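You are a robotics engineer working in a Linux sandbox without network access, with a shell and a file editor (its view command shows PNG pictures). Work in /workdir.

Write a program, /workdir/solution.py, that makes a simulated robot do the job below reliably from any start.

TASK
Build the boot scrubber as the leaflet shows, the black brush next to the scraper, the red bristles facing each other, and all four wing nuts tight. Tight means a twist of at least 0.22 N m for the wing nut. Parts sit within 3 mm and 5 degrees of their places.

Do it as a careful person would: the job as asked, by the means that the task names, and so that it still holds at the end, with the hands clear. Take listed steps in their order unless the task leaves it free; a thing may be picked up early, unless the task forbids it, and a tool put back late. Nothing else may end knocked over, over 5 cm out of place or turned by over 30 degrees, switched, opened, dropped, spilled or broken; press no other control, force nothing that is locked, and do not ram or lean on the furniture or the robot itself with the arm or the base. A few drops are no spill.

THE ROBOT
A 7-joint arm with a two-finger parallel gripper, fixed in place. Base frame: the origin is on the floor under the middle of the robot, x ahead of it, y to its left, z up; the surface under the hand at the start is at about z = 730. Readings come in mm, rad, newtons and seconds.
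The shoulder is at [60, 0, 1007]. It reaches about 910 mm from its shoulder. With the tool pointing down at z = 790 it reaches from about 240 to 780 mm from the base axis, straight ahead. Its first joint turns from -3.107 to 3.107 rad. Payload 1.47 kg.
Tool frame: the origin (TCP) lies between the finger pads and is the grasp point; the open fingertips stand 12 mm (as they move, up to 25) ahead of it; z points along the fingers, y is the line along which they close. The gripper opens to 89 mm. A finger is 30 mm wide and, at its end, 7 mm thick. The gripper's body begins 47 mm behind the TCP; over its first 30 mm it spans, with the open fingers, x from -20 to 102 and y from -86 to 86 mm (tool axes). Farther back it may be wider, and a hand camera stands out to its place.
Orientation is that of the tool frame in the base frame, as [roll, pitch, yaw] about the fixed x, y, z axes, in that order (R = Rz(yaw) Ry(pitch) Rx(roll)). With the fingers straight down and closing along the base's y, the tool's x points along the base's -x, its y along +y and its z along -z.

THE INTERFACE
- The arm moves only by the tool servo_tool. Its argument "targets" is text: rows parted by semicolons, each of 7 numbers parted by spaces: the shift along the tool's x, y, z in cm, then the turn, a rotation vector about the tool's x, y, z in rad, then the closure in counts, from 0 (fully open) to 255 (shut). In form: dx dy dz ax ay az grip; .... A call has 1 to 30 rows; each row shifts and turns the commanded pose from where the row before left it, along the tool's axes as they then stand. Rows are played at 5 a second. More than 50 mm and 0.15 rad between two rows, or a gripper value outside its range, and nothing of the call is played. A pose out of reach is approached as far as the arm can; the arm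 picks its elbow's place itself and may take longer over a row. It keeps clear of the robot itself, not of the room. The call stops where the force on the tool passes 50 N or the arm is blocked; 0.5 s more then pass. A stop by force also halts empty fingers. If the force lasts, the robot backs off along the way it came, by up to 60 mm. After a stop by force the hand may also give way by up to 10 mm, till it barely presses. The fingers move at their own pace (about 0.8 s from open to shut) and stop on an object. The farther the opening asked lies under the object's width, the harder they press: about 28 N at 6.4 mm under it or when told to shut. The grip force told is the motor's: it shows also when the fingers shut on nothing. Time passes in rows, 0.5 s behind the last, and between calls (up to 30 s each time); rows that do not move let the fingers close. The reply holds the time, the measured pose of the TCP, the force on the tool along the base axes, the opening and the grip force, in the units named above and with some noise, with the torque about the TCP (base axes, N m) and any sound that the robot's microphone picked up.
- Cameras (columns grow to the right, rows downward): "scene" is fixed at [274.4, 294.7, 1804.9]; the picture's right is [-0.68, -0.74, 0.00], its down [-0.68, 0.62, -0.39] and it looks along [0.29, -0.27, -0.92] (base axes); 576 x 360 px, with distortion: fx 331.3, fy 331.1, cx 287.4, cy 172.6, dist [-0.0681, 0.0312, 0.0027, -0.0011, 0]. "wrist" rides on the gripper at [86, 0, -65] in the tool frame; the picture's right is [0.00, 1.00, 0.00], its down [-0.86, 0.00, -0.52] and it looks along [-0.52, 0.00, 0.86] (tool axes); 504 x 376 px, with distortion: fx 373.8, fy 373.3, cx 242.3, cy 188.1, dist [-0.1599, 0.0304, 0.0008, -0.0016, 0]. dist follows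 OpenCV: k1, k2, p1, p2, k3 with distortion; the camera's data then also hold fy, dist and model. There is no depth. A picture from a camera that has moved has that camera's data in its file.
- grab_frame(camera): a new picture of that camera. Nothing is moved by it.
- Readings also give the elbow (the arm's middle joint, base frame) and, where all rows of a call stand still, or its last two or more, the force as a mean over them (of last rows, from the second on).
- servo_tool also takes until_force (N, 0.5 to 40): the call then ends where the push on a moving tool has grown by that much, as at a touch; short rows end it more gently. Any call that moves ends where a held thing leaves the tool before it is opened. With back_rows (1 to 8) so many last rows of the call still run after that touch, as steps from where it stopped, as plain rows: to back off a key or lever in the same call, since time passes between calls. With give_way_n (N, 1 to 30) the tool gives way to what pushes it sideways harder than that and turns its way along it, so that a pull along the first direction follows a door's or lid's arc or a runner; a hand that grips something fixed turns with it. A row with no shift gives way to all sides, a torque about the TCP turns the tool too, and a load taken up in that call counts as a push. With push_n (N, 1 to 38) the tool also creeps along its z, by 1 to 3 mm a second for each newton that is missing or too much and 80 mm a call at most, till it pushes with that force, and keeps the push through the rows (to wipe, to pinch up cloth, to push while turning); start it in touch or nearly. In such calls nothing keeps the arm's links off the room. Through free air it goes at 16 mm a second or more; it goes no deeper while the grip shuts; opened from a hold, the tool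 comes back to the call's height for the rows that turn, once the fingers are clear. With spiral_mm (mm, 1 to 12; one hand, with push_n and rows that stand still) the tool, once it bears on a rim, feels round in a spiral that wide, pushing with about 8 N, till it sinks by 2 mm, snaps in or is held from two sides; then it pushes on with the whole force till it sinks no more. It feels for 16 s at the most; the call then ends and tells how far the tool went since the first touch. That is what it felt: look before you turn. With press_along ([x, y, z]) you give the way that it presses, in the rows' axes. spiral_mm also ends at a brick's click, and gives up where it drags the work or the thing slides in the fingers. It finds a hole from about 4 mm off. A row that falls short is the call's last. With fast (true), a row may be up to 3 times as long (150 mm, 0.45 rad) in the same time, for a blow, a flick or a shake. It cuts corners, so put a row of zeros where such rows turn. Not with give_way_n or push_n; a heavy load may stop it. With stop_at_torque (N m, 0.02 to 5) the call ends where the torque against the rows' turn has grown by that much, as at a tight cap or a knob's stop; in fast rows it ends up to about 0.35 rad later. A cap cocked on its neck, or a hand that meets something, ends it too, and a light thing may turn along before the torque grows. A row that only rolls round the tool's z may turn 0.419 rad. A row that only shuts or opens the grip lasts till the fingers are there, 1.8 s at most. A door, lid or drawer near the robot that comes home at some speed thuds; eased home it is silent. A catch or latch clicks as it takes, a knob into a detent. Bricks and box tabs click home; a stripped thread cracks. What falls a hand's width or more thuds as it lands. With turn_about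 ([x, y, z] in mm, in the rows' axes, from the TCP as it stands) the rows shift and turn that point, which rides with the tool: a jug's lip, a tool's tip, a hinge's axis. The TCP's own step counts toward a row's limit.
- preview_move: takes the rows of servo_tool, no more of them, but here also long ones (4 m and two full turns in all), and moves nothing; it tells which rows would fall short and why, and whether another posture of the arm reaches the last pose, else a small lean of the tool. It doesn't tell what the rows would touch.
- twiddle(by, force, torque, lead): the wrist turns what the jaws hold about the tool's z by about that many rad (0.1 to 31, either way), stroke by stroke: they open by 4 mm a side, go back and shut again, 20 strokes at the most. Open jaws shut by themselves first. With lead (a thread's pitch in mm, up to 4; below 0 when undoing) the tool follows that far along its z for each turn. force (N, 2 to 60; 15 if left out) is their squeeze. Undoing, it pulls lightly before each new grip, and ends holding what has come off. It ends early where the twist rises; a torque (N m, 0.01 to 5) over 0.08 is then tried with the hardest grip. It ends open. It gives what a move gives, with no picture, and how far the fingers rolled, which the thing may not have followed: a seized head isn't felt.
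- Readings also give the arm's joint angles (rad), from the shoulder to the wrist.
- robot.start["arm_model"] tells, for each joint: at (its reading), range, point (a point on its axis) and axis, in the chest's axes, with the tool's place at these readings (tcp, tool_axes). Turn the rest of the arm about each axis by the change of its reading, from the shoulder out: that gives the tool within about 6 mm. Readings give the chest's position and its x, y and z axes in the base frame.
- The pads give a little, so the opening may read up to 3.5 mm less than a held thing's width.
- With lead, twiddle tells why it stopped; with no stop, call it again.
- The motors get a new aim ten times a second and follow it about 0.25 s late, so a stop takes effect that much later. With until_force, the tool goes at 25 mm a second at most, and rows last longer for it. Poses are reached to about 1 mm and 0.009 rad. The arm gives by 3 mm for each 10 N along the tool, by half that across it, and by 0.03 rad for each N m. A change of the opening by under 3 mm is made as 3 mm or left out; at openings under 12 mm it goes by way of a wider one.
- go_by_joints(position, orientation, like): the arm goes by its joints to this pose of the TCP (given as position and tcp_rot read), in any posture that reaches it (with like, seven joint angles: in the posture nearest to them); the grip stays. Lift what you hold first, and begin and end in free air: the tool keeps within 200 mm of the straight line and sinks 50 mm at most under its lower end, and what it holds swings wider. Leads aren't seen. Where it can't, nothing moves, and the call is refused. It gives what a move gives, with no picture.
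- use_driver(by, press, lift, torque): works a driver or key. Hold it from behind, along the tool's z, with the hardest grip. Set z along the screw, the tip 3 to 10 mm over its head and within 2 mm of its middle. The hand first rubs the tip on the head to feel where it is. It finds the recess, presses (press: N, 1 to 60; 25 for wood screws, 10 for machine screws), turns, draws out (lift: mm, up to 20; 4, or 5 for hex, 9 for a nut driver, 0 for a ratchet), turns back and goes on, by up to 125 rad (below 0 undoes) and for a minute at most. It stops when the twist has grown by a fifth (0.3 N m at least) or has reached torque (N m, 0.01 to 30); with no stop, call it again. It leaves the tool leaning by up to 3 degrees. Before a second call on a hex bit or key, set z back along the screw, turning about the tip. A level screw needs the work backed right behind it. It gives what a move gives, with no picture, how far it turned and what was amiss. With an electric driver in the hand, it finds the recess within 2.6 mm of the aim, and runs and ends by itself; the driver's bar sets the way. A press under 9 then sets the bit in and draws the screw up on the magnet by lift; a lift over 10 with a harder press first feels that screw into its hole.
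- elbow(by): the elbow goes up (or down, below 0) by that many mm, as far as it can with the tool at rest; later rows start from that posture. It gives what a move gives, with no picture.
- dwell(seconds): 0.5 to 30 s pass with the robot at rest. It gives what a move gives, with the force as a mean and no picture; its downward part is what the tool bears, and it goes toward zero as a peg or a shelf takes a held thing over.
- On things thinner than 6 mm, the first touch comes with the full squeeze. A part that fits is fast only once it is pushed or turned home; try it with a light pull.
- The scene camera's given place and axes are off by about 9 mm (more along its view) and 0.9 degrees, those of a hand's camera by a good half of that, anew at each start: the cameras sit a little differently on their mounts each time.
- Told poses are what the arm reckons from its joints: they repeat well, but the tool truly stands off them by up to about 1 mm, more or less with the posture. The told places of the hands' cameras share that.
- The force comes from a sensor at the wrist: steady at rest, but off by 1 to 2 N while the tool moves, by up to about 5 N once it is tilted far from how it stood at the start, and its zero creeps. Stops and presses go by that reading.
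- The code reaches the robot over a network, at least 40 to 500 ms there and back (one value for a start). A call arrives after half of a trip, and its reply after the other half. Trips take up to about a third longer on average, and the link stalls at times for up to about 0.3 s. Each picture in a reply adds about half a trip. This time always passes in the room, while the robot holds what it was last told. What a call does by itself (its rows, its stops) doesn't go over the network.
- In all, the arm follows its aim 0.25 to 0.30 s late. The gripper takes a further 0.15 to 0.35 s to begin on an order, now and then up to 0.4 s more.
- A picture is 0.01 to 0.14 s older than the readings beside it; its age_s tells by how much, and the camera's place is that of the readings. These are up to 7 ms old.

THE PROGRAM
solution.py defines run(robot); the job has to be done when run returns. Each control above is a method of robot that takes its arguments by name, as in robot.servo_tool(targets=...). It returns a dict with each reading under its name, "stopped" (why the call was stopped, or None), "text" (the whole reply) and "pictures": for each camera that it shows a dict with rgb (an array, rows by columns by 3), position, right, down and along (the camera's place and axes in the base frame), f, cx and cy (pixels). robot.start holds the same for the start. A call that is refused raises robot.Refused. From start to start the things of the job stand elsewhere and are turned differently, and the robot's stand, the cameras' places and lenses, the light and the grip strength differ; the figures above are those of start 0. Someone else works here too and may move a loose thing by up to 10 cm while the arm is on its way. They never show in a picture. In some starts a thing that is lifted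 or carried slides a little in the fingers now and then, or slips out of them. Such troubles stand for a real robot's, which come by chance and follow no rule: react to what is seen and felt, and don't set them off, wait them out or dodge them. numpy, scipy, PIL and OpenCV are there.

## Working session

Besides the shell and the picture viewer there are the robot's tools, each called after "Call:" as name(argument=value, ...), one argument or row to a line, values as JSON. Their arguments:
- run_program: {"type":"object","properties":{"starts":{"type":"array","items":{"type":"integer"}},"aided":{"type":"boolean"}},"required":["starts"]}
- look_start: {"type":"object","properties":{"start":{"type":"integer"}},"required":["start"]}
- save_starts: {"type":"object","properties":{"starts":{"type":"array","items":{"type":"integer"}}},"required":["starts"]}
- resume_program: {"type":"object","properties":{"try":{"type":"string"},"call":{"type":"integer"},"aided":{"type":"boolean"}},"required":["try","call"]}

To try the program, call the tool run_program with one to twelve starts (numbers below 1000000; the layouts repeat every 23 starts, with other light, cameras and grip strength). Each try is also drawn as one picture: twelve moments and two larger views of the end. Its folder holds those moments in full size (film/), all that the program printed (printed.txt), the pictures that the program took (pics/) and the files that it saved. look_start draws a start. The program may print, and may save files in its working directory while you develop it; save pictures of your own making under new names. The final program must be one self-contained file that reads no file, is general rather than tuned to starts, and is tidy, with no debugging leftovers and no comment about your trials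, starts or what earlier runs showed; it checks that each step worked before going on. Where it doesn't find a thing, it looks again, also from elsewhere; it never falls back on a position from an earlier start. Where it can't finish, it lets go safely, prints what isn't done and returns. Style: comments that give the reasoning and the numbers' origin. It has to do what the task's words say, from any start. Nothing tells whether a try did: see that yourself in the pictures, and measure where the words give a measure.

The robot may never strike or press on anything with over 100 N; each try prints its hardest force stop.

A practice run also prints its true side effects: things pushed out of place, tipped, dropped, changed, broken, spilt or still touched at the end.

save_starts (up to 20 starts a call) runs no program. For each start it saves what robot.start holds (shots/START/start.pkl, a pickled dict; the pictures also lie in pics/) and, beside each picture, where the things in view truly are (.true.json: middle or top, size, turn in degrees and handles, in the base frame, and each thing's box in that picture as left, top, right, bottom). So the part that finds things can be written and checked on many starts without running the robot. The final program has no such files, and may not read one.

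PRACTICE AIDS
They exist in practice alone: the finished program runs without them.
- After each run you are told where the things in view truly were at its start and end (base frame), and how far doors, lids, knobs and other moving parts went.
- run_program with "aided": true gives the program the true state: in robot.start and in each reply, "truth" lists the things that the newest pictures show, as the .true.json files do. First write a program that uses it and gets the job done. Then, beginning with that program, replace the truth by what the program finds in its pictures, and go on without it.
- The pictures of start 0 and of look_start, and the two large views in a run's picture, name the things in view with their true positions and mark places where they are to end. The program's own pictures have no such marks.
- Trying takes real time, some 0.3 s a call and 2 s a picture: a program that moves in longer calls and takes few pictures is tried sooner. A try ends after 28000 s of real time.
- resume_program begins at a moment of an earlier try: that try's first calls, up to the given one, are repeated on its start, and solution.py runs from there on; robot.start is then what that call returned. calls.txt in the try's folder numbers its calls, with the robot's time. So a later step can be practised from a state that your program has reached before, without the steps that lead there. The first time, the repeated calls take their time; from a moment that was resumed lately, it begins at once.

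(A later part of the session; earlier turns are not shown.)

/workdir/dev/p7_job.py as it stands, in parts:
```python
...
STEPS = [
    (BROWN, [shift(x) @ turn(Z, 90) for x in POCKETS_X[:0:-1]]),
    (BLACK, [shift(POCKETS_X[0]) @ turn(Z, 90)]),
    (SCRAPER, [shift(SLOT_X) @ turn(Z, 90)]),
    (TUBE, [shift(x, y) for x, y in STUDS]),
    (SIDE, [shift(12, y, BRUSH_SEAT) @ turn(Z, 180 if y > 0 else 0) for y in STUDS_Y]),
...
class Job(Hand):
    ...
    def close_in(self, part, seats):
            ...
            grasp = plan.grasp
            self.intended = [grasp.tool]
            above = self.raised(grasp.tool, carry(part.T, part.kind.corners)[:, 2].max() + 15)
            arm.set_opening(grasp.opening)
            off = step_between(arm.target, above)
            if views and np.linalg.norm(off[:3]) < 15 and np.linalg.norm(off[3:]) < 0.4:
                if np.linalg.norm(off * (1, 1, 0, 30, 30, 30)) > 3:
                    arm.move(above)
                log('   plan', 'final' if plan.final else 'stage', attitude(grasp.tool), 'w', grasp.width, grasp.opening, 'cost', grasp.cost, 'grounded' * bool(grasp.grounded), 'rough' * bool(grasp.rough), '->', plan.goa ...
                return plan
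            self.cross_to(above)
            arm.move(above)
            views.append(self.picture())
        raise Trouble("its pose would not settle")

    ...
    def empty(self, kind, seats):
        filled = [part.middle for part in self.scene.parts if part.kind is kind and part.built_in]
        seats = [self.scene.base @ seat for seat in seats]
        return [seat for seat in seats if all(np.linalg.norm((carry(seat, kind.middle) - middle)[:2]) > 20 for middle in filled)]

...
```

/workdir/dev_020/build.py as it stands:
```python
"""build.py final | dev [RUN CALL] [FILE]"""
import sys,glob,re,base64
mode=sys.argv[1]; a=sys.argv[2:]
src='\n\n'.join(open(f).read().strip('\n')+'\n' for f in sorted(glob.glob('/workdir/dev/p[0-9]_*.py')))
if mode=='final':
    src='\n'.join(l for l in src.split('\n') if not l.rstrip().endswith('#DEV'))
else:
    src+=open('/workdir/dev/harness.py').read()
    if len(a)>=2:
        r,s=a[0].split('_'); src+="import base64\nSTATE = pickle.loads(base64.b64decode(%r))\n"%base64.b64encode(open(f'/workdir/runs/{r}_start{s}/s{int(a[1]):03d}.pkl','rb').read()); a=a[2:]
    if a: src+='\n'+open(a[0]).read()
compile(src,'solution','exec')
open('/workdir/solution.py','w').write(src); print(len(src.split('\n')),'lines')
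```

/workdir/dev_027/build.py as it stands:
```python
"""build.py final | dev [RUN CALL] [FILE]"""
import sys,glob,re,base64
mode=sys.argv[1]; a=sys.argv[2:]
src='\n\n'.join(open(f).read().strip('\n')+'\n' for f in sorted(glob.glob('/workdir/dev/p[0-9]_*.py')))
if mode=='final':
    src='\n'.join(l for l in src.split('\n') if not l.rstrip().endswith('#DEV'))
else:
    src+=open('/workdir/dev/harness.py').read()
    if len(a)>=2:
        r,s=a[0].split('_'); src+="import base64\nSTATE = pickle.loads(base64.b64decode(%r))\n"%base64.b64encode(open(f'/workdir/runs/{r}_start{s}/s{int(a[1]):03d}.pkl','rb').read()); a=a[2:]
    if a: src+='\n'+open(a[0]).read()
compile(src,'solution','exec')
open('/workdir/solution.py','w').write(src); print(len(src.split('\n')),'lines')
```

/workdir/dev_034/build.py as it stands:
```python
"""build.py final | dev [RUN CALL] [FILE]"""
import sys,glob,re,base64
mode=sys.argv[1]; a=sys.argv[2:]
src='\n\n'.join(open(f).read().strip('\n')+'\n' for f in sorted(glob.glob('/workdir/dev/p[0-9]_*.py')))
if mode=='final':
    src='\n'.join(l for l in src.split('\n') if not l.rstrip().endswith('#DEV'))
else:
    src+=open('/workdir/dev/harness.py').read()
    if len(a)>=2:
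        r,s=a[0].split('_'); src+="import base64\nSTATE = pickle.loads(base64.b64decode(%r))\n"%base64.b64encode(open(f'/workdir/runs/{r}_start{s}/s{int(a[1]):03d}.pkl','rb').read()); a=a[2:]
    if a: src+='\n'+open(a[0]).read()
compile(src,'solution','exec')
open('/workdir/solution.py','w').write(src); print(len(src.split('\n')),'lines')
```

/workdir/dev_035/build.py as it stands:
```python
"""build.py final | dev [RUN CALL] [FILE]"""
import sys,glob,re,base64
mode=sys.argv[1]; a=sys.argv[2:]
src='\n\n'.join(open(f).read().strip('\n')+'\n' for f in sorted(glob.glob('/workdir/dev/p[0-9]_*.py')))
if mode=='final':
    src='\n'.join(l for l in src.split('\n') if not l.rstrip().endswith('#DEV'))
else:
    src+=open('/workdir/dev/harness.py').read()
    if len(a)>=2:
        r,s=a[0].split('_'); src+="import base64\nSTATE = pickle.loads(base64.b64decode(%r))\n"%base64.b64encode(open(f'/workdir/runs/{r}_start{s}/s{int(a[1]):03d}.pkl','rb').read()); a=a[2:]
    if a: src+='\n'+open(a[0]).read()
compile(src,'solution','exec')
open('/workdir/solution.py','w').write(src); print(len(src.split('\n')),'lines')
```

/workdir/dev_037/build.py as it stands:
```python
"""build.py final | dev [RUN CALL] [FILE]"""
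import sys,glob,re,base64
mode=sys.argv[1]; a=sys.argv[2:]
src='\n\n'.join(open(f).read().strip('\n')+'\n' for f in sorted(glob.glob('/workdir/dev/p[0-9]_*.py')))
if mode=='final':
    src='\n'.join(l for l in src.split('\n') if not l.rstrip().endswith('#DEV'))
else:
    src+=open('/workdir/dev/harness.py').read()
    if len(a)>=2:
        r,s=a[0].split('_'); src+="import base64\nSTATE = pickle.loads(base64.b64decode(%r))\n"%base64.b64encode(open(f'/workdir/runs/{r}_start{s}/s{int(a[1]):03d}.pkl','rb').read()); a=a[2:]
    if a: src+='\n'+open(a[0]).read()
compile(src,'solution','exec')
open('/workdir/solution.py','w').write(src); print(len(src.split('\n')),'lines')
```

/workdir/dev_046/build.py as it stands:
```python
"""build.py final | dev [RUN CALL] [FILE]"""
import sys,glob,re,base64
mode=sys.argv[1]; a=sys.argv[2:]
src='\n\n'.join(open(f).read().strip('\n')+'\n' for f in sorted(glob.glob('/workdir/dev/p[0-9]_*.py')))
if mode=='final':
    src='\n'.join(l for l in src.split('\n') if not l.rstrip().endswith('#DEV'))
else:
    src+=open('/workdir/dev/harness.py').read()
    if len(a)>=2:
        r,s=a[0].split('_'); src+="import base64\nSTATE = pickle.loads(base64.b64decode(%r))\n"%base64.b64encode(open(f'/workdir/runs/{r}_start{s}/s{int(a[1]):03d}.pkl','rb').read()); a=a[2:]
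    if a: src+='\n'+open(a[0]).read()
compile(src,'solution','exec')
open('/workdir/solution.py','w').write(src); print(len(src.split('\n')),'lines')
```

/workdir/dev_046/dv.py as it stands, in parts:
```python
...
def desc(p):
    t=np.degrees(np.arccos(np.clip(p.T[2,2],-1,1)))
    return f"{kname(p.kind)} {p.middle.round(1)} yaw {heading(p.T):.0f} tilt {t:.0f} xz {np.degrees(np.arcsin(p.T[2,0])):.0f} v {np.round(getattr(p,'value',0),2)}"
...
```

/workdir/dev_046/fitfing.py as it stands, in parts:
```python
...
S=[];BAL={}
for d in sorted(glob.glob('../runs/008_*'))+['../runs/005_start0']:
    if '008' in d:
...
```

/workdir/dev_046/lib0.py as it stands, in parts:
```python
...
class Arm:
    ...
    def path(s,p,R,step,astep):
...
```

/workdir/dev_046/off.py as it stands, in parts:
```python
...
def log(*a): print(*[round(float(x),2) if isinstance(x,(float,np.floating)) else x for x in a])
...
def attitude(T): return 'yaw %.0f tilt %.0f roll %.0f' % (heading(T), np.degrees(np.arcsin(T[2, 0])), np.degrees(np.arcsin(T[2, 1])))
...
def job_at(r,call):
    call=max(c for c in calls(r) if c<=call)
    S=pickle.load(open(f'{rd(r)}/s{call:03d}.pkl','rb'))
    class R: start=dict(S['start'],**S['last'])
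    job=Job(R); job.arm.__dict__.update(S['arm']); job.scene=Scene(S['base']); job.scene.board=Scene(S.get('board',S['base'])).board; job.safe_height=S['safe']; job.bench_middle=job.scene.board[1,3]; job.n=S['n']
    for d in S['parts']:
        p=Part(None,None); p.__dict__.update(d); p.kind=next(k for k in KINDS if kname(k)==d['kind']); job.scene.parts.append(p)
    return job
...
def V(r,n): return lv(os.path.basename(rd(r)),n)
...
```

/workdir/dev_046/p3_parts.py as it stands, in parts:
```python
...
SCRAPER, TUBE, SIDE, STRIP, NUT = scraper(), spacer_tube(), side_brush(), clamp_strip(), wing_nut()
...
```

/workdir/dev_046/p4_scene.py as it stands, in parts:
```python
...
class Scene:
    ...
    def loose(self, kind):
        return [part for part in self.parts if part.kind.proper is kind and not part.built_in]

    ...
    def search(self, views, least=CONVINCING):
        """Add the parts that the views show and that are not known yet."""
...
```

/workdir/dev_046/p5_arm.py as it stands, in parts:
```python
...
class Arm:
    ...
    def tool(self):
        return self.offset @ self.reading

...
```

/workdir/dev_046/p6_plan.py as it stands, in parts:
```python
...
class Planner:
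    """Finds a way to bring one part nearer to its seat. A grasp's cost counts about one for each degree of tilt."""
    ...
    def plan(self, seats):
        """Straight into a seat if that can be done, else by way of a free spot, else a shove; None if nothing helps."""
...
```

```bash
cd /workdir/dev; cat > e5.py <<'E'
import re,glob,os
for f in sorted(glob.glob('/workdir/runs/0[2-4][0-9]_start*/log.txt')):
    r=os.path.basename(os.path.dirname(f)); n=int(r.split('start')[1]); L=open(f).read().split('\n'); kind=''
    if int(r[:3])<26: continue
    lim='LIMIT' if 'passed its limit' in open(f.replace('log','trace')).read() else ''
    for i,l in enumerate(L):
        if ' fetch ' in l: kind=l.split('fetch ')[1]
        if ' plan ' in l and 'rough' in l and 'sole' in kind:
            m=re.search(r'tilt (\S+) roll (\S+) w \S+ (\S+) cost (\S+)',l); nxt='\n'.join(L[i+1:i+8])
            g=re.search(r'grip (\S+) off (\[.*?\]) f (\[.*?\])',nxt); h=re.search(r'in hand.* w (\S+)',nxt); d=re.search(r'put down dz (\S+)',nxt)
            print(r[:3],'L%d'%(n%23),kind[:5],'t',m[1],'r',m[2],'op',m[3],'|',g and (g[1],re.sub(' +',' ',g[2]),re.sub(' +',' ',g[3])),'| w',h and h[1],'dz',d and d[1],'TROUBLE'*('TROUBLE' in nxt),lim)
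E
python3 e5.py | sort -k2,2V | tr -d "'()"; grep -v '#DEV' p6_plan.py | sed -n '/def ways_down/,$p'
```

```text
027 L1 black t 9 r -20 op 70 | 39.7, [ 1.9 -2.6 -4.3], [0.7 0.1 4.8] | w 37.7 dz -4.18 TROUBLE 
030 L1 black t 9 r -20 op 70 | 40.8, [ 0.1 -0.5 -1.4], [ 0.5 -0.3 2.3] | w 40.8 dz -2.17 TROUBLE 
030 L1 brown t -19 r -20 op 70 | 40.8, [-0.1 -0.1 -0.7], [-1.1 1.5 2.1] | w 40.8 dz -2.55  
034 L1 black t 10 r -14 op 70 | 40.8, [ 0.5 0.4 -0.6], [0.9 0. 1.9] | w 40.8 dz -0.24  
034 L1 black t 9 r -20 op 70 | 40.5, [ 1. -1.7 -2.5], [-0.4 0.9 3.5] | w None dz None TROUBLE 
035 L1 black t 9 r -20 op 70 | 40.4, [ 0.7 -2.1 -3.3], [ 0.7 -0.5 3.6] | w 40.4 dz -1.2  
037 L1 black t 9 r -20 op 70 | 39.5, [ 1.9 -3.1 -4.6], [-0.9 0.8 5. ] | w 39.5 dz -1.28  
028 L2 brown t -0 r -14 op 70 | 40.7, [ 0.9 -0.3 -0.5], [0. 0.7 1.8] | w None dz None TROUBLE LIMIT
029 L2 brown t -0 r 14 op 70 | 40.7, [-1. 0. -0.6], [-0.3 -0.3 1.5] | w None dz None  
035 L2 black t -0 r 14 op 70 | 40.7, [-0.6 -0.1 -0.9], [0. 0.2 2.5] | w 40.7 dz -0.72  
037 L2 black t -0 r 14 op 70 | 40.7, [-0.6 0.6 -1.1], [0.4 0.1 2.6] | w 40.7 dz 0.16  
030 L3 black t 19 r -20 op 70 | 39.9, [ 2.4 -2.1 -3.7], [ 0.1 -1. 5. ] | w 39.9 dz -1.96  
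031 L3 black t 18 r -26 op 70 | 42.2, [ 3. -3.2 -5.3], [-0.9 -0.2 5. ] | w 34.6 dz 6.88 TROUBLE 
035 L3 black t 9 r -26 op 70 | 41.5, [ 3.1 -4.6 -6.3], [-0.5 0.6 7.1] | w 34.1 dz 8.79  
037 L3 black t 19 r -20 op 70 | 40.5, [ 0.4 -1.4 -2.4], [-1.6 -0.4 1.8] | w 40.5 dz -1.78  
027 L4 black t 9 r -26 op 70 | 42.9, [ 1.6 -3.1 -5.1], [-1.2 0.3 5.4] | w 33.9 dz 9.28  
030 L4 black t 19 r -20 op 70 | 40.3, [ 0.9 -0.6 -1.6], [-0.6 -0.1 2.9] | w 40.3 dz -2.43  
035 L4 black t 19 r -20 op 70 | 41.1, [ 2.2 -2.7 -4.4], [-1.2 0.2 4.6] | w 33.9 dz 4.63  
037 L4 black t 9 r -26 op 70 | 43.2, [ 1.2 -2.5 -4.3], [-0.9 0.2 3.8] | w 34.7 dz None TROUBLE 
028 L5 brown t -0 r -26 op 70 | 42.0, [ 0.4 -4.4 -5.5], [-1.5 1.6 6.1] | w 34.0 dz 7.0 TROUBLE 
029 L5 brown t 0 r -20 op 70 | 41.2, [-0.1 -3.6 -4.4], [-1.1 0.5 5.4] | w None dz None  
030 L5 black t 0 r -26 op 70 | 42.8, [-0.3 -3.6 -5.1], [-1.7 0.8 5.6] | w 34.0 dz 8.1  
035 L5 black t -0 r -26 op 70 | 41.2, [-0.3 -5.4 -6.6], [-1. -0.2 6.8] | w 34.0 dz 6.54 TROUBLE LIMIT
036 L5 black t 0 r -26 op 70 | 41.6, [-0.6 -5. -6. ], [-0.8 -0.3 7. ] | w 34.0 dz 9.04  
037 L5 black t -0 r -26 op 70 | 42.3, [-0.9 -4. -5.4], [-1.2 1.4 6.4] | w 33.9 dz 6.72  
047 L5 black t -0 r -26 op 70 | 42.4, [ 0.1 -4.2 -5. ], [-0.6 1.5 6.5] | w 34.1 dz 9.06  LIMIT
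027 L6 black t 19 r -20 op 70 | 39.5, [ 3. -3.3 -4.4], [-0.4 0.6 5.5] | w None dz None TROUBLE 
030 L6 black t 19 r -20 op 70 | 40.3, [ 1.9 -1.9 -3. ], [ 0.2 -0.4 4.2] | w 40.3 dz -1.67  
035 L6 black t 19 r -20 op 70 | 40.3, [ 0.3 -2.4 -2.9], [ 1.1 -0.3 3. ] | w 40.3 dz -2.38  
037 L6 black t 9 r -26 op 70 | 42.5, [ 2.2 -4. -4.8], [-0.2 -0.8 5.5] | w 34.4 dz 6.29  
027 L7 black t 28 r -17 op 70 | 37.8, [ 2.9 -2. -3.6], [-0.2 -0.2 4.6] | w 33.9 dz 4.24 TROUBLE 
030 L8 black t 29 r -14 op 70 | 41.2, [0.1 0.7 0.5], [ 0.2 0.3 -0.3] | w 40.4 dz 0.7  
027 L9 black t -0 r -26 op 70 | 42.0, [-0.3 -3.9 -5.2], [-0.2 0.5 5.2] | w 34.3 dz 7.37  
030 L9 black t -0 r -26 op 70 | 42.6, [-0.1 -3.8 -5. ], [-1.3 -0.3 6.4] | w 33.8 dz 5.86  
035 L9 black t -0 r -26 op 70 | 41.1, [-1.1 -5.5 -5.8], [0.1 0.2 6.6] | w 34.3 dz 6.71  
037 L9 black t 0 r 26 op 70 | 42.4, [ 0.7 4.2 -5.3], [-1. 0.3 4.6] | w 34.1 dz 5.91  
027 L10 black t -0 r -26 op 70 | 42.3, [-1.1 -4. -5. ], [-0.2 0. 5.3] | w 34.8 dz 6.38  
029 L10 brown t -0 r -26 op 70 | 42.4, [-0.3 -4.4 -5.2], [-1.9 0.8 6.6] | w None dz None  
030 L10 black t 0 r -26 op 70 | 42.8, [ 0.6 -4. -4.1], [-1.2 1. 5.6] | w 34.7 dz 8.53  
035 L10 black t -0 r -26 op 70 | 42.4, [-0.7 -3.4 -5.2], [-1.5 0.9 5.3] | w 33.9 dz 6.46  
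037 L10 black t -0 r -26 op 70 | 41.6, [-0.6 -4.5 -5.7], [-1.3 -0.2 6.5] | w 34.0 dz 5.99  
037 L10 brown t 27 r 26 op 70 | 42.4, [ 3.6 -0.4 -5.9], [1.6 0.6 7.4] | w 34.0 dz 0.69  
028 L11 brown t 10 r -14 op 70 | 40.8, [-0.3 0. -1.6], [ 0. -0.1 2. ] | w None dz None  
034 L11 black t 10 r -14 op 70 | 40.8, [ 0.2 -0.3 -0.4], [0.7 0. 0. ] | w 40.5 dz 1.44  
037 L11 black t -0 r -20 op 70 | 40.7, [ 1.1 -2.4 -5. ], [-1.6 -0.1 5.4] | w 34.0 dz 4.6  
027 L12 black t 9 r -26 op 70 | 43.1, [ 1.4 -3.7 -4.3], [-1.6 0.4 5. ] | w 33.9 dz 9.52  
030 L12 black t 9 r -26 op 70 | 42.4, [ 1.4 -3.6 -5.4], [-1.3 0.1 5.6] | w 34.0 dz 6.85  
035 L12 black t 9 r -26 op 70 | 42.3, [ 1.3 -3. -5.1], [-1.7 -0.3 5.7] | w 33.9 dz 5.82  
027 L13 black t 20 r -8 op 70 | 41.2, [ 0.2 0.6 -0.4], [ 0.3 -0.2 0. ] | w 41.2 dz 1.15  
034 L13 brown t 0 r -26 op 70 | 43.6, [ 1.4 -2.4 -3.4], [-1. -0.4 4.5] | w 34.3 dz 9.46  
034 L14 black t -0 r -14 op 70 | 40.9, [-0.4 -0.3 -0.4], [0.4 0.2 2.3] | w 40.9 dz -0.78  
034 L18 black t 9 r -20 op 70 | 41.2, [ 1.3 -3.1 -4.9], [-0.9 0.5 5.1] | w 34.0 dz 4.88 TROUBLE 
034 L19 black t 9 r -20 op 70 | 40.4, [ 0.7 -2.1 -3.2], [-0.4 0. 4.3] | w 40.4 dz -1.7  
027 L20 black t 10 r -14 op 70 | 41.0, [-0.2 -0.3 -0.4], [0.3 0.3 2.5] | w 41.0 dz -0.34  
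034 L20 black t 10 r -14 op 70 | 40.8, [ 0.1 -0.5 -0.5], [ 0.6 -0.1 1.8] | w 40.8 dz -0.36  
034 L21 black t 10 r -14 op 70 | 40.9, [-0.1 -0.3 -1. ], [ 0.2 -0.2 2.2] | w 40.9 dz -0.41 TROUBLE 
027 L22 black t 9 r -20 op 70 | 40.3, [-0.3 -1.1 -1.6], [-0.3 0.2 3.7] | w 40.3 dz -0.54 TROUBLE 
034 L22 black t 19 r -14 op 70 | 40.8, [ 0.4 -1. -0.6], [ 1.8 -1.3 2.3] | w None dz None TROUBLE 
034 L22 black t 19 r -14 op 70 | 40.8, [ 0.7 -0.9 -1.2], [ 1.5 -1.3 2.9] | w 40.8 dz -0.09 TROUBLE 
    def ways_down(self, held, width, spots, leans):
        """Poses on the spots in which the held part can be put down, leaning by one of the given angles."""
        kind, current = self.part.kind, self.part.T
        up = -Z if kind is TUBE and (held[0, 2] < 0 if lean_of(self.part) > 45 else current[2, 2] < 0) else Z
        righting = swing(current[:3, :3] @ up, Z)
        if lean_of(self.part) > 150:    # on its head: over about the line of closing, so that the camera rises
            righting = np.linalg.norm(righting) * (current @ inverse(held))[:3, 1]
        for lean, spot in itertools.product(leans, spots):
            if abs(lean - lean_of(self.part)) < 1 and np.linalg.norm((spot - self.part.middle)[:2]) < 45:
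                continue    # that would change nothing
            rotation = pose(rotation=rotation_of(righting - unit(righting) * np.radians(lean)) @ current[:3, :3])
            if kind in FALLEN_BRUSHES:
                rotation = turn(X, -lean)
            goals = []
            for yaw in range(0, 360, 20):
                goal = turn(Z, yaw) @ rotation
                corners = carry(goal, kind.corners)
                goals.append(pose(spot - (*carry(goal, kind.middle)[:2], corners[:, 2].min())) @ goal)
            for goal in sorted(goals, key=lambda goal: self.unhandiness(goal, held, lean)):
                tool = goal @ inverse(held)
                if tool[2, 0] < -0.7:    # the camera would be under the fingers
                    return
                if self.drop(tool, width) < 1.5 and self.reachable(tool):
                    yield goal

    def ways_onto_brushes(self, held):
        """Poses for the flat scraper on the built-in brushes, its top edge beyond their ends and its weight 8 mm within."""
        goals = [self.scene.base @ shift(np.mean(POCKETS_X[:2]), 0, BRISTLE_TOP) @ turn(Z, yaw) @ shift(y=47) for yaw in (0, 180)]
        for goal in sorted(goals, key=lambda goal: abs(goal[1, 3])):
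            if self.reachable(goal @ inverse(held)) and self.scoop(goal):
                yield goal

    def scoop(self, lying):
        """The tool's poses for putting a finger under that edge and lifting it, and the scraper's pose after that."""
        flat, edge = lying @ FLAT_SCRAPER.proper_pose, (0, 2, 44)
        for lean, yaw in itertools.product((28, 32, 36, 40), (0, 180)):    # the flatter the finger, the less it slides off
            leaning = flat @ turn(X, lean)
            last = pinch(leaning, yaw, 0, 4, 26, 44)
            under = pose(carry(flat, edge) - carry(leaning, edge) - (SCOOP_OPENING / 2 - 6) * leaning[:3, 1]) @ last
            tools = [under @ shift(z=-25), under, last]
            if self.others.hand_room(under @ shift(z=-10), SCOOP_OPENING) > 6 and all(map(self.reachable, tools)):
                return tools, leaning
        return None

    def leans(self, rough):
        """The leans to put the part down at: the first ones leave it standing, the last only lay it elsewhere."""
        lean = lean_of(self.part)
        if self.part.kind in FALLEN_BRUSHES:    # it topples onto its next face from about 40 degrees
            return [(52, 47)]
        if not self.part.kind.small or lean < 25:
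            return [(0,), (lean,)]
        if lean > 150:
            return [(lean - 60, lean - 45, lean - 30)]
        if rough or self.part.kind is TUBE:
            return [(0, 5), (lean,)][rough:]
        # A nut stands up by itself from 45 degrees. From the tops of its wings, at 120, it goes by way of its side.
        return [(15, 20, 25), (30, 35), (min(lean, 90),)]

    def slid(self, contact, way):
        """The part's pose after a point of it has been pushed along a way, or None if that way is not free."""
        part, kind, ground = self.part, self.part.kind, self.scene.ground
        inner = np.vstack([solid.points for solid in kind.solids])
        inner -= 3 * np.sign(inner - kind.middle)
        floors = ground(carry(part.T, [kind.middle] if kind.small else kind.corners))
        T, contact = part.T, carry(inverse(part.T), contact)
        for _ in range(10):    # the friction under it acts at about half its radius; the fingers don't slide on it
            middle = carry(T, kind.middle)
            lever = np.cross(Z, carry(T, contact) - middle) / (kind.radius / 2)
            drift = np.linalg.solve(np.eye(3) + np.outer(lever, lever), way / 10)
            T = pose(middle + drift, rotation_of(Z * (lever @ drift) / (kind.radius / 2))) @ pose(-middle) @ T
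            if self.others.under(carry(T, inner), 0).max() > floors.max() + 1:
                return None
        if ground(carry(T, kind.middle) + min(kind.radius, 16) * COMPASS).min() < floors.min():    # it would tip off the board
            return None
        return T if kind.small else self.scene.settled(kind, T, np.zeros(2))

    def pushing(self, contact, way):
        """The tool's pose behind a point of the part, from which the tips of the shut fingers can push it along a way."""
        ahead, heights = unit(way), carry(self.part.T, self.part.kind.corners)[:, 2]
        # The fingertips lead: fingers that leaned over the part would tip it up. But from 45 degrees on they bear
        # down on a level sole brush enough to keep it upright, and so can rake it in from afar.
        rakes = (-45, -55, -65) if self.part.kind in (BROWN, BLACK) and lean_of(self.part) < 5 else ()
        for tilt, (half, sense) in itertools.product((*range(0, 46, 5), *rakes), ((0, 1), (180, -1))):
            hand = pointing(np.degrees(np.arctan2(ahead[1], ahead[0])) + half, sense * tilt)
            tips = carry(hand, [(x, 0, fingertip(0)) for x in (-15, 15)])
            leading, lowest = tips[np.argmax(tips @ ahead)], tips[:, 2].min()
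            hand = pose((contact - leading) * (1, 1, 0) - lowest * Z) @ hand
            for height in np.arange(heights.min() + 2, heights.max() - (leading[2] - lowest) - 4, 3):
                tools = (pose(height * Z - ahead * back) @ hand for back in range(0, 45, 3))
                tool = next((T for T in tools if self.everything.hand_room(T, 0) > 1), None)
                if tool is not None and self.kinematics.stretch(tool) < STRETCH:
                    path = [pose(ahead * s) @ tool for s in np.linspace(-4, np.linalg.norm(way) + 5, 10)]
                    if all(self.others.hand_room(T, 0) > 1 for T in path) and all(map(self.reachable, (path[0], path[-1]))):
                        return path[0]
        return None

    def shove(self):
        """The shortest shove that leaves the part where the hand can get at it. Pushed near an end, a long part swivels."""
        part, kind = self.part, self.part.kind
        start, everything = part.T, self.everything
        if kind.small:
            pushes = [(part.middle, turn(Z, yaw)[:3, 0]) for yaw in range(0, 360, 45)]
        else:
            (_, low, _), (end, high, _) = kind.corners.min(0), kind.corners.max(0)
            contacts = [(x, y, yaw) for x in (end - 16, 16 - end, 0) for y, yaw in ((low, 90), (high, -90))]
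            contacts += [(end, kind.middle[1], 180), (-end, kind.middle[1], 0)]
            pushes = [(carry(start, (x, y, kind.middle[2])), turn(Z, heading(start) + yaw)[:3, 0]) for x, y, yaw in contacts]
        best, least = None, np.inf
        for distance, (contact, ahead) in itertools.product((30, 45, 60, 80), pushes):
            result = self.slid(contact, distance * ahead)
            tool = None if result is None else self.pushing(contact, distance * ahead)
            if tool is None:
                continue
            part.T = result
            self.everything = Relief(self.bodies + part.bodies, self.floor)
            cost = min((grasp.cost for grasp in self.grasps(rough=False) or self.grasps(rough=True)), default=np.inf)
            part.T, self.everything = start, everything
            if cost < least:
                best, least = Shove(tool, (distance + 9) * ahead, result), cost
            if least < 45:    # an easy grasp
                break
        return best

    def plan(self, seats):
        """Straight into a seat if that can be done, else by way of a free spot, else a shove; None if nothing helps."""
        grasps = self.grasps(rough=False)
        kind = self.part.kind
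        # A sole brush that has missed its pocket sits askew in ways that hardly show, so it is laid on the level first.
        askew = kind in (BROWN, BLACK) and self.scene.ground(self.part.middle) >= self.scene.base[2, 3] - 1
        for grasp in grasps if lean_of(self.part) < 25 and kind is kind.proper and not askew else []:
            for goal in self.ways_in(as_held(self.part, grasp.tool), grasp.width, seats):
                return Plan(grasp, goal, True)
        if kind is FLAT_SCRAPER:
            goals = ((grasp, goal) for grasp in grasps for goal in self.ways_onto_brushes(as_held(self.part, grasp.tool)))
            return next((Plan(grasp, goal, False) for grasp, goal in goals), None) or self.shove()
        spots = self.free_spots()
        for rough in (False, True):
            grasps = self.grasps(rough) if rough else grasps
            for leans, grasp in itertools.product(self.leans(rough), grasps[:8]):
                for goal in self.ways_down(as_held(self.part, grasp.tool), grasp.width, spots, leans):
                    return Plan(grasp, goal, False)
        return None if kind is SCRAPER else self.shove()
```

```bash
cd /workdir/dev; grep -o "passed its limit at [0-9]* N" ../runs/0*/trace.txt | sed 's#../runs/##; s#/trace.txt:passed its limit at##' | tr '\n' ';'; echo; ls ../runs/047_start3021/s3*.pkl; python3 build.py dev 047_3021 325
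```

```text
013_start1 50 N;016_start9 50 N;028_start140 71 N;028_start140 66 N;028_start140 62 N;035_start304 50 N;047_start3018 50 N;
../runs/047_start3021/s301.pkl
../runs/047_start3021/s322.pkl
Traceback (most recent call last):
  File "/workdir/dev/build.py", line 10, in <module>
    r,s=a[0].split('_'); src+="import base64\nSTATE = pickle.loads(base64.b64decode(%r))\n"%base64.b64encode(open(f'/workdir/runs/{r}_start{s}/s{int(a[1]):03d}.pkl','rb').read()); a=a[2:]
                                                                                                             ~~~~^^^^^^^^^^^^^^^^^^^^^^^^^^^^^^^^^^^^^^^^^^^^^^^^^^^^^^^^^
FileNotFoundError: [Errno 2] No such file or directory: '/workdir/runs/047_start3021/s325.pkl'
```

Call:
resume_program(
  try="047_start3021",
  call=325,
)

```text
start 3021: the program ran to its end; ended at 741 s after 73 calls; force stops 0; side effects: none; picture: runs/048_start3021/film.png
truly, at the start (base frame, mm): black sole brush middle [831.0, -184.0, 755.0], turned -93.0 degrees; brown sole brush middle [706.0, -159.0, 760.0], turned -90.0 degrees; brown sole brush middle [634.0, -159.0, 760.0], turned -90.0 degrees; mud scraper middle [573.0, -159.0, 766.0], turned -90.0 degrees; side brush middle [698.0, 487.0, 758.0], turned -90.0 degrees; clamp strip middle [698.0, 313.0, 751.0], turned -90.0 degrees; side brush middle [659.0, 398.0, 758.0], turned -101.0 degrees; clamp strip middle [698.0, -31.0, 751.0], turned -90.0 degrees; spacer tube middle [574.0, 471.0, 759.0], turned 12.0 degrees; spacer tube middle [468.0, 500.0, 739.0], turned 100.0 degrees; spacer tube middle [466.0, 232.0, 739.0], turned 92.0 degrees; spacer tube middle [494.0, 300.0, 759.0], turned 146.0 degrees; wing nut middle [473.0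, 3.0, 738.0], turned 120.0 degrees; wing nut middle [544.0, -49.0, 749.0], turned -20.0 degrees; wing nut middle [484.0, -165.0, 740.0], turned -81.0 degrees; wing nut middle [475.0, -212.0, 738.0], turned -14.0 degrees
truly, at the end (base frame, mm): black sole brush middle [623.0, 141.0, 767.0], turned -90.0 degrees; brown sole brush middle [748.0, 141.0, 767.0], turned 90.0 degrees; brown sole brush middle [686.0, 141.0, 767.0], turned 90.0 degrees; mud scraper middle [575.0, 141.0, 773.0], turned -90.0 degrees; side brush middle [686.0, 63.0, 801.0], turned 90.0 degrees; clamp strip middle [686.0, 232.0, 819.0], turned -90.0 degrees; side brush middle [686.0, 219.0, 801.0], turned -90.0 degrees; clamp strip middle [703.0, -42.0, 751.0], turned -99.0 degrees; spacer tube middle [618.0, 49.0, 766.0], turned -68.0 degrees; spacer tube middle [753.0, 233.0, 766.0], turned -55.0 degrees; spacer tube middle [753.0, 49.0, 766.0], turned 132.0 degrees; spacer tube middle [618.0, 233.0, 766.0], turned 127.0 degrees; wing nut middle [473.0, 3.0, 738.0], turned 120.0 degrees; wing nut middle [544.0, -49.0, 749.0], turned -20.0 degrees; wing nut middle [484.0, -165.0, 740.0], turned -81.0 degrees; wing nut middle [475.0, -212.0, 738.0], turned -14.0 degrees
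Starting over on finding the base: the base was not found.
Starting over on finding the base: the base was not found.
Starting over on finding the base: the base was not found.
Not finished: finding the base failed too often. Not built in: 2 x brown sole brush, 1 x black sole brush, 1 x scraper, 4 x spacer tube, 2 x side brush, 2 x clamp strip, 4 x wing nut.
```

```bash
cd /workdir/dev; cat > e6.py <<'E'
from off import *
for f in sorted(glob.glob('/workdir/runs/0*_start*/log.txt')):
    L=open(f).read().split('\n'); kind=''
    for i,l in enumerate(L):
        if ' fetch ' in l: kind=l.split('fetch ')[1]
        if ' plan ' in l and 'grounded' in l and 'strip' in kind and 'log(' not in l:
            print(f.split('/')[-2],kind[:40],'|',' / '.join(re.sub(' +',' ',x)[7:45] for x in L[i+1:i+5]))
job=job_at('047_3021',322); S=job.scene; v=V('047_3021',60)
S.search([v]); part=S.loose(STRIP)[0]; print(desc(part))
seats=job.empty(STRIP,STEPS[5][1]); plan=Planner(S,job.kinematics,part,job.arm.target).plan(seats)
print(plan.final,attitude(plan.grasp.tool),plan.grasp.tool[:3,3],plan.grasp[1:],plan.goal[:3,3])
E
python3 e6.py; cat t15.py | head -30
```

```text
clamp strip [ 692.9 -104.2  742.2] yaw 7 tilt 0 xz -0 v 0.7
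True yaw 7 tilt -0 roll 0 [ 692.94 -104.19  764.66] (28, 46, np.float64(0.0), np.True_, False) [685.8   47.75 818.23]
"""Monte Carlo of crowded small parts: t15.py N"""
from off import *
from multiprocessing import Pool
def rest(kind,rng):
    if kind is TUBE: return turn(Z,rng.uniform(0,360))@turn(X,90*(rng.random()<0.8))
    R=[turn(X,90),turn(X,90)@turn(Z,17),turn(X,90)@turn(Z,-17),turn(X,90)@turn(Z,17),turn(X,119),AS_IS][rng.integers(6)]
    return turn(Z,rng.uniform(0,360))@R
def one(seed):
    rng=np.random.default_rng(seed)
    job=job_at('035_307',529); sc=job.scene
    for p in sc.loose(NUT): sc.parts.remove(p)
    mode=seed%4; new=[]
    while len(new)<(1 if mode==3 else 2):
        if not new: xy=np.array([(rng.uniform(470,490),rng.uniform(-230,100)),(rng.uniform(470,490),rng.uniform(-230,100)),(rng.uniform(440,600),rng.uniform(-230,40)),(rng.uniform(500,800),rng.uniform(-200,300))][mode])
        else: xy=new[0].middle[:2]+turn(Z,rng.uniform(0,360))[:2,0]*rng.uniform(18,40)
        T=rest(NUT,rng); T=pose((*xy,0))@T@pose(-NUT.middle)
        g=sc.ground(np.r_[xy,0]); T=shift(z=g-carry(T,NUT.corners)[:,2].min())@T
        pts=carry(T,NUT.filling+NUT.middle)
        bodies=sc.standing()+[(s,sc.base) for s in BASE_FLATS]+[(s,sc.board) for s in BOARD_FLATS]
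        if Relief(bodies,sc.board[2,3]+TABLE_TOP).room(pts,0)<-0.5 or np.ptp(sc.ground(np.r_[xy,0]+7*COMPASS))>0: continue
        new.append(Part(NUT,T)); sc.parts.append(new[-1])
    seats=job.empty(*STEPS[-1]); out=[]; t=time.time()
    for part in new:
        plan=Planner(sc,job.kinematics,part,job.arm.target).plan(seats)
        out.append('None' if plan is None else 'shove' if isinstance(plan,Shove) else 'rough' if plan.grasp.rough else 'good')
        if plan is not None: break
    return seed,mode,out,[desc(p)[9:50] for p in new],time.time()-t
if __name__=='__main__':
    import collections
    C=collections.Counter()
```

```bash
cd /workdir; cmp final_046.py solution.py && echo same; wc -l solution.py; python3 -c "import ast;ast.parse(open('solution.py').read());print('ok')"; grep -n -i -E "DEV|open\(|pickle|truth|start [0-9]|trial" solution.py | head -20; ls runs | tail -20
```

```text
same
2211 solution.py
ok
044_start3010
044_start3011
044_start3012
045_start3012
046_start3013
046_start3014
046_start3015
046_start3016
046_start3017
046_start3018
046_start3019
046_start3020
046_start3021
046_start3022
046_start3023
046_start3024
047_start3018
047_start3020
047_start3021
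048_start3021
```

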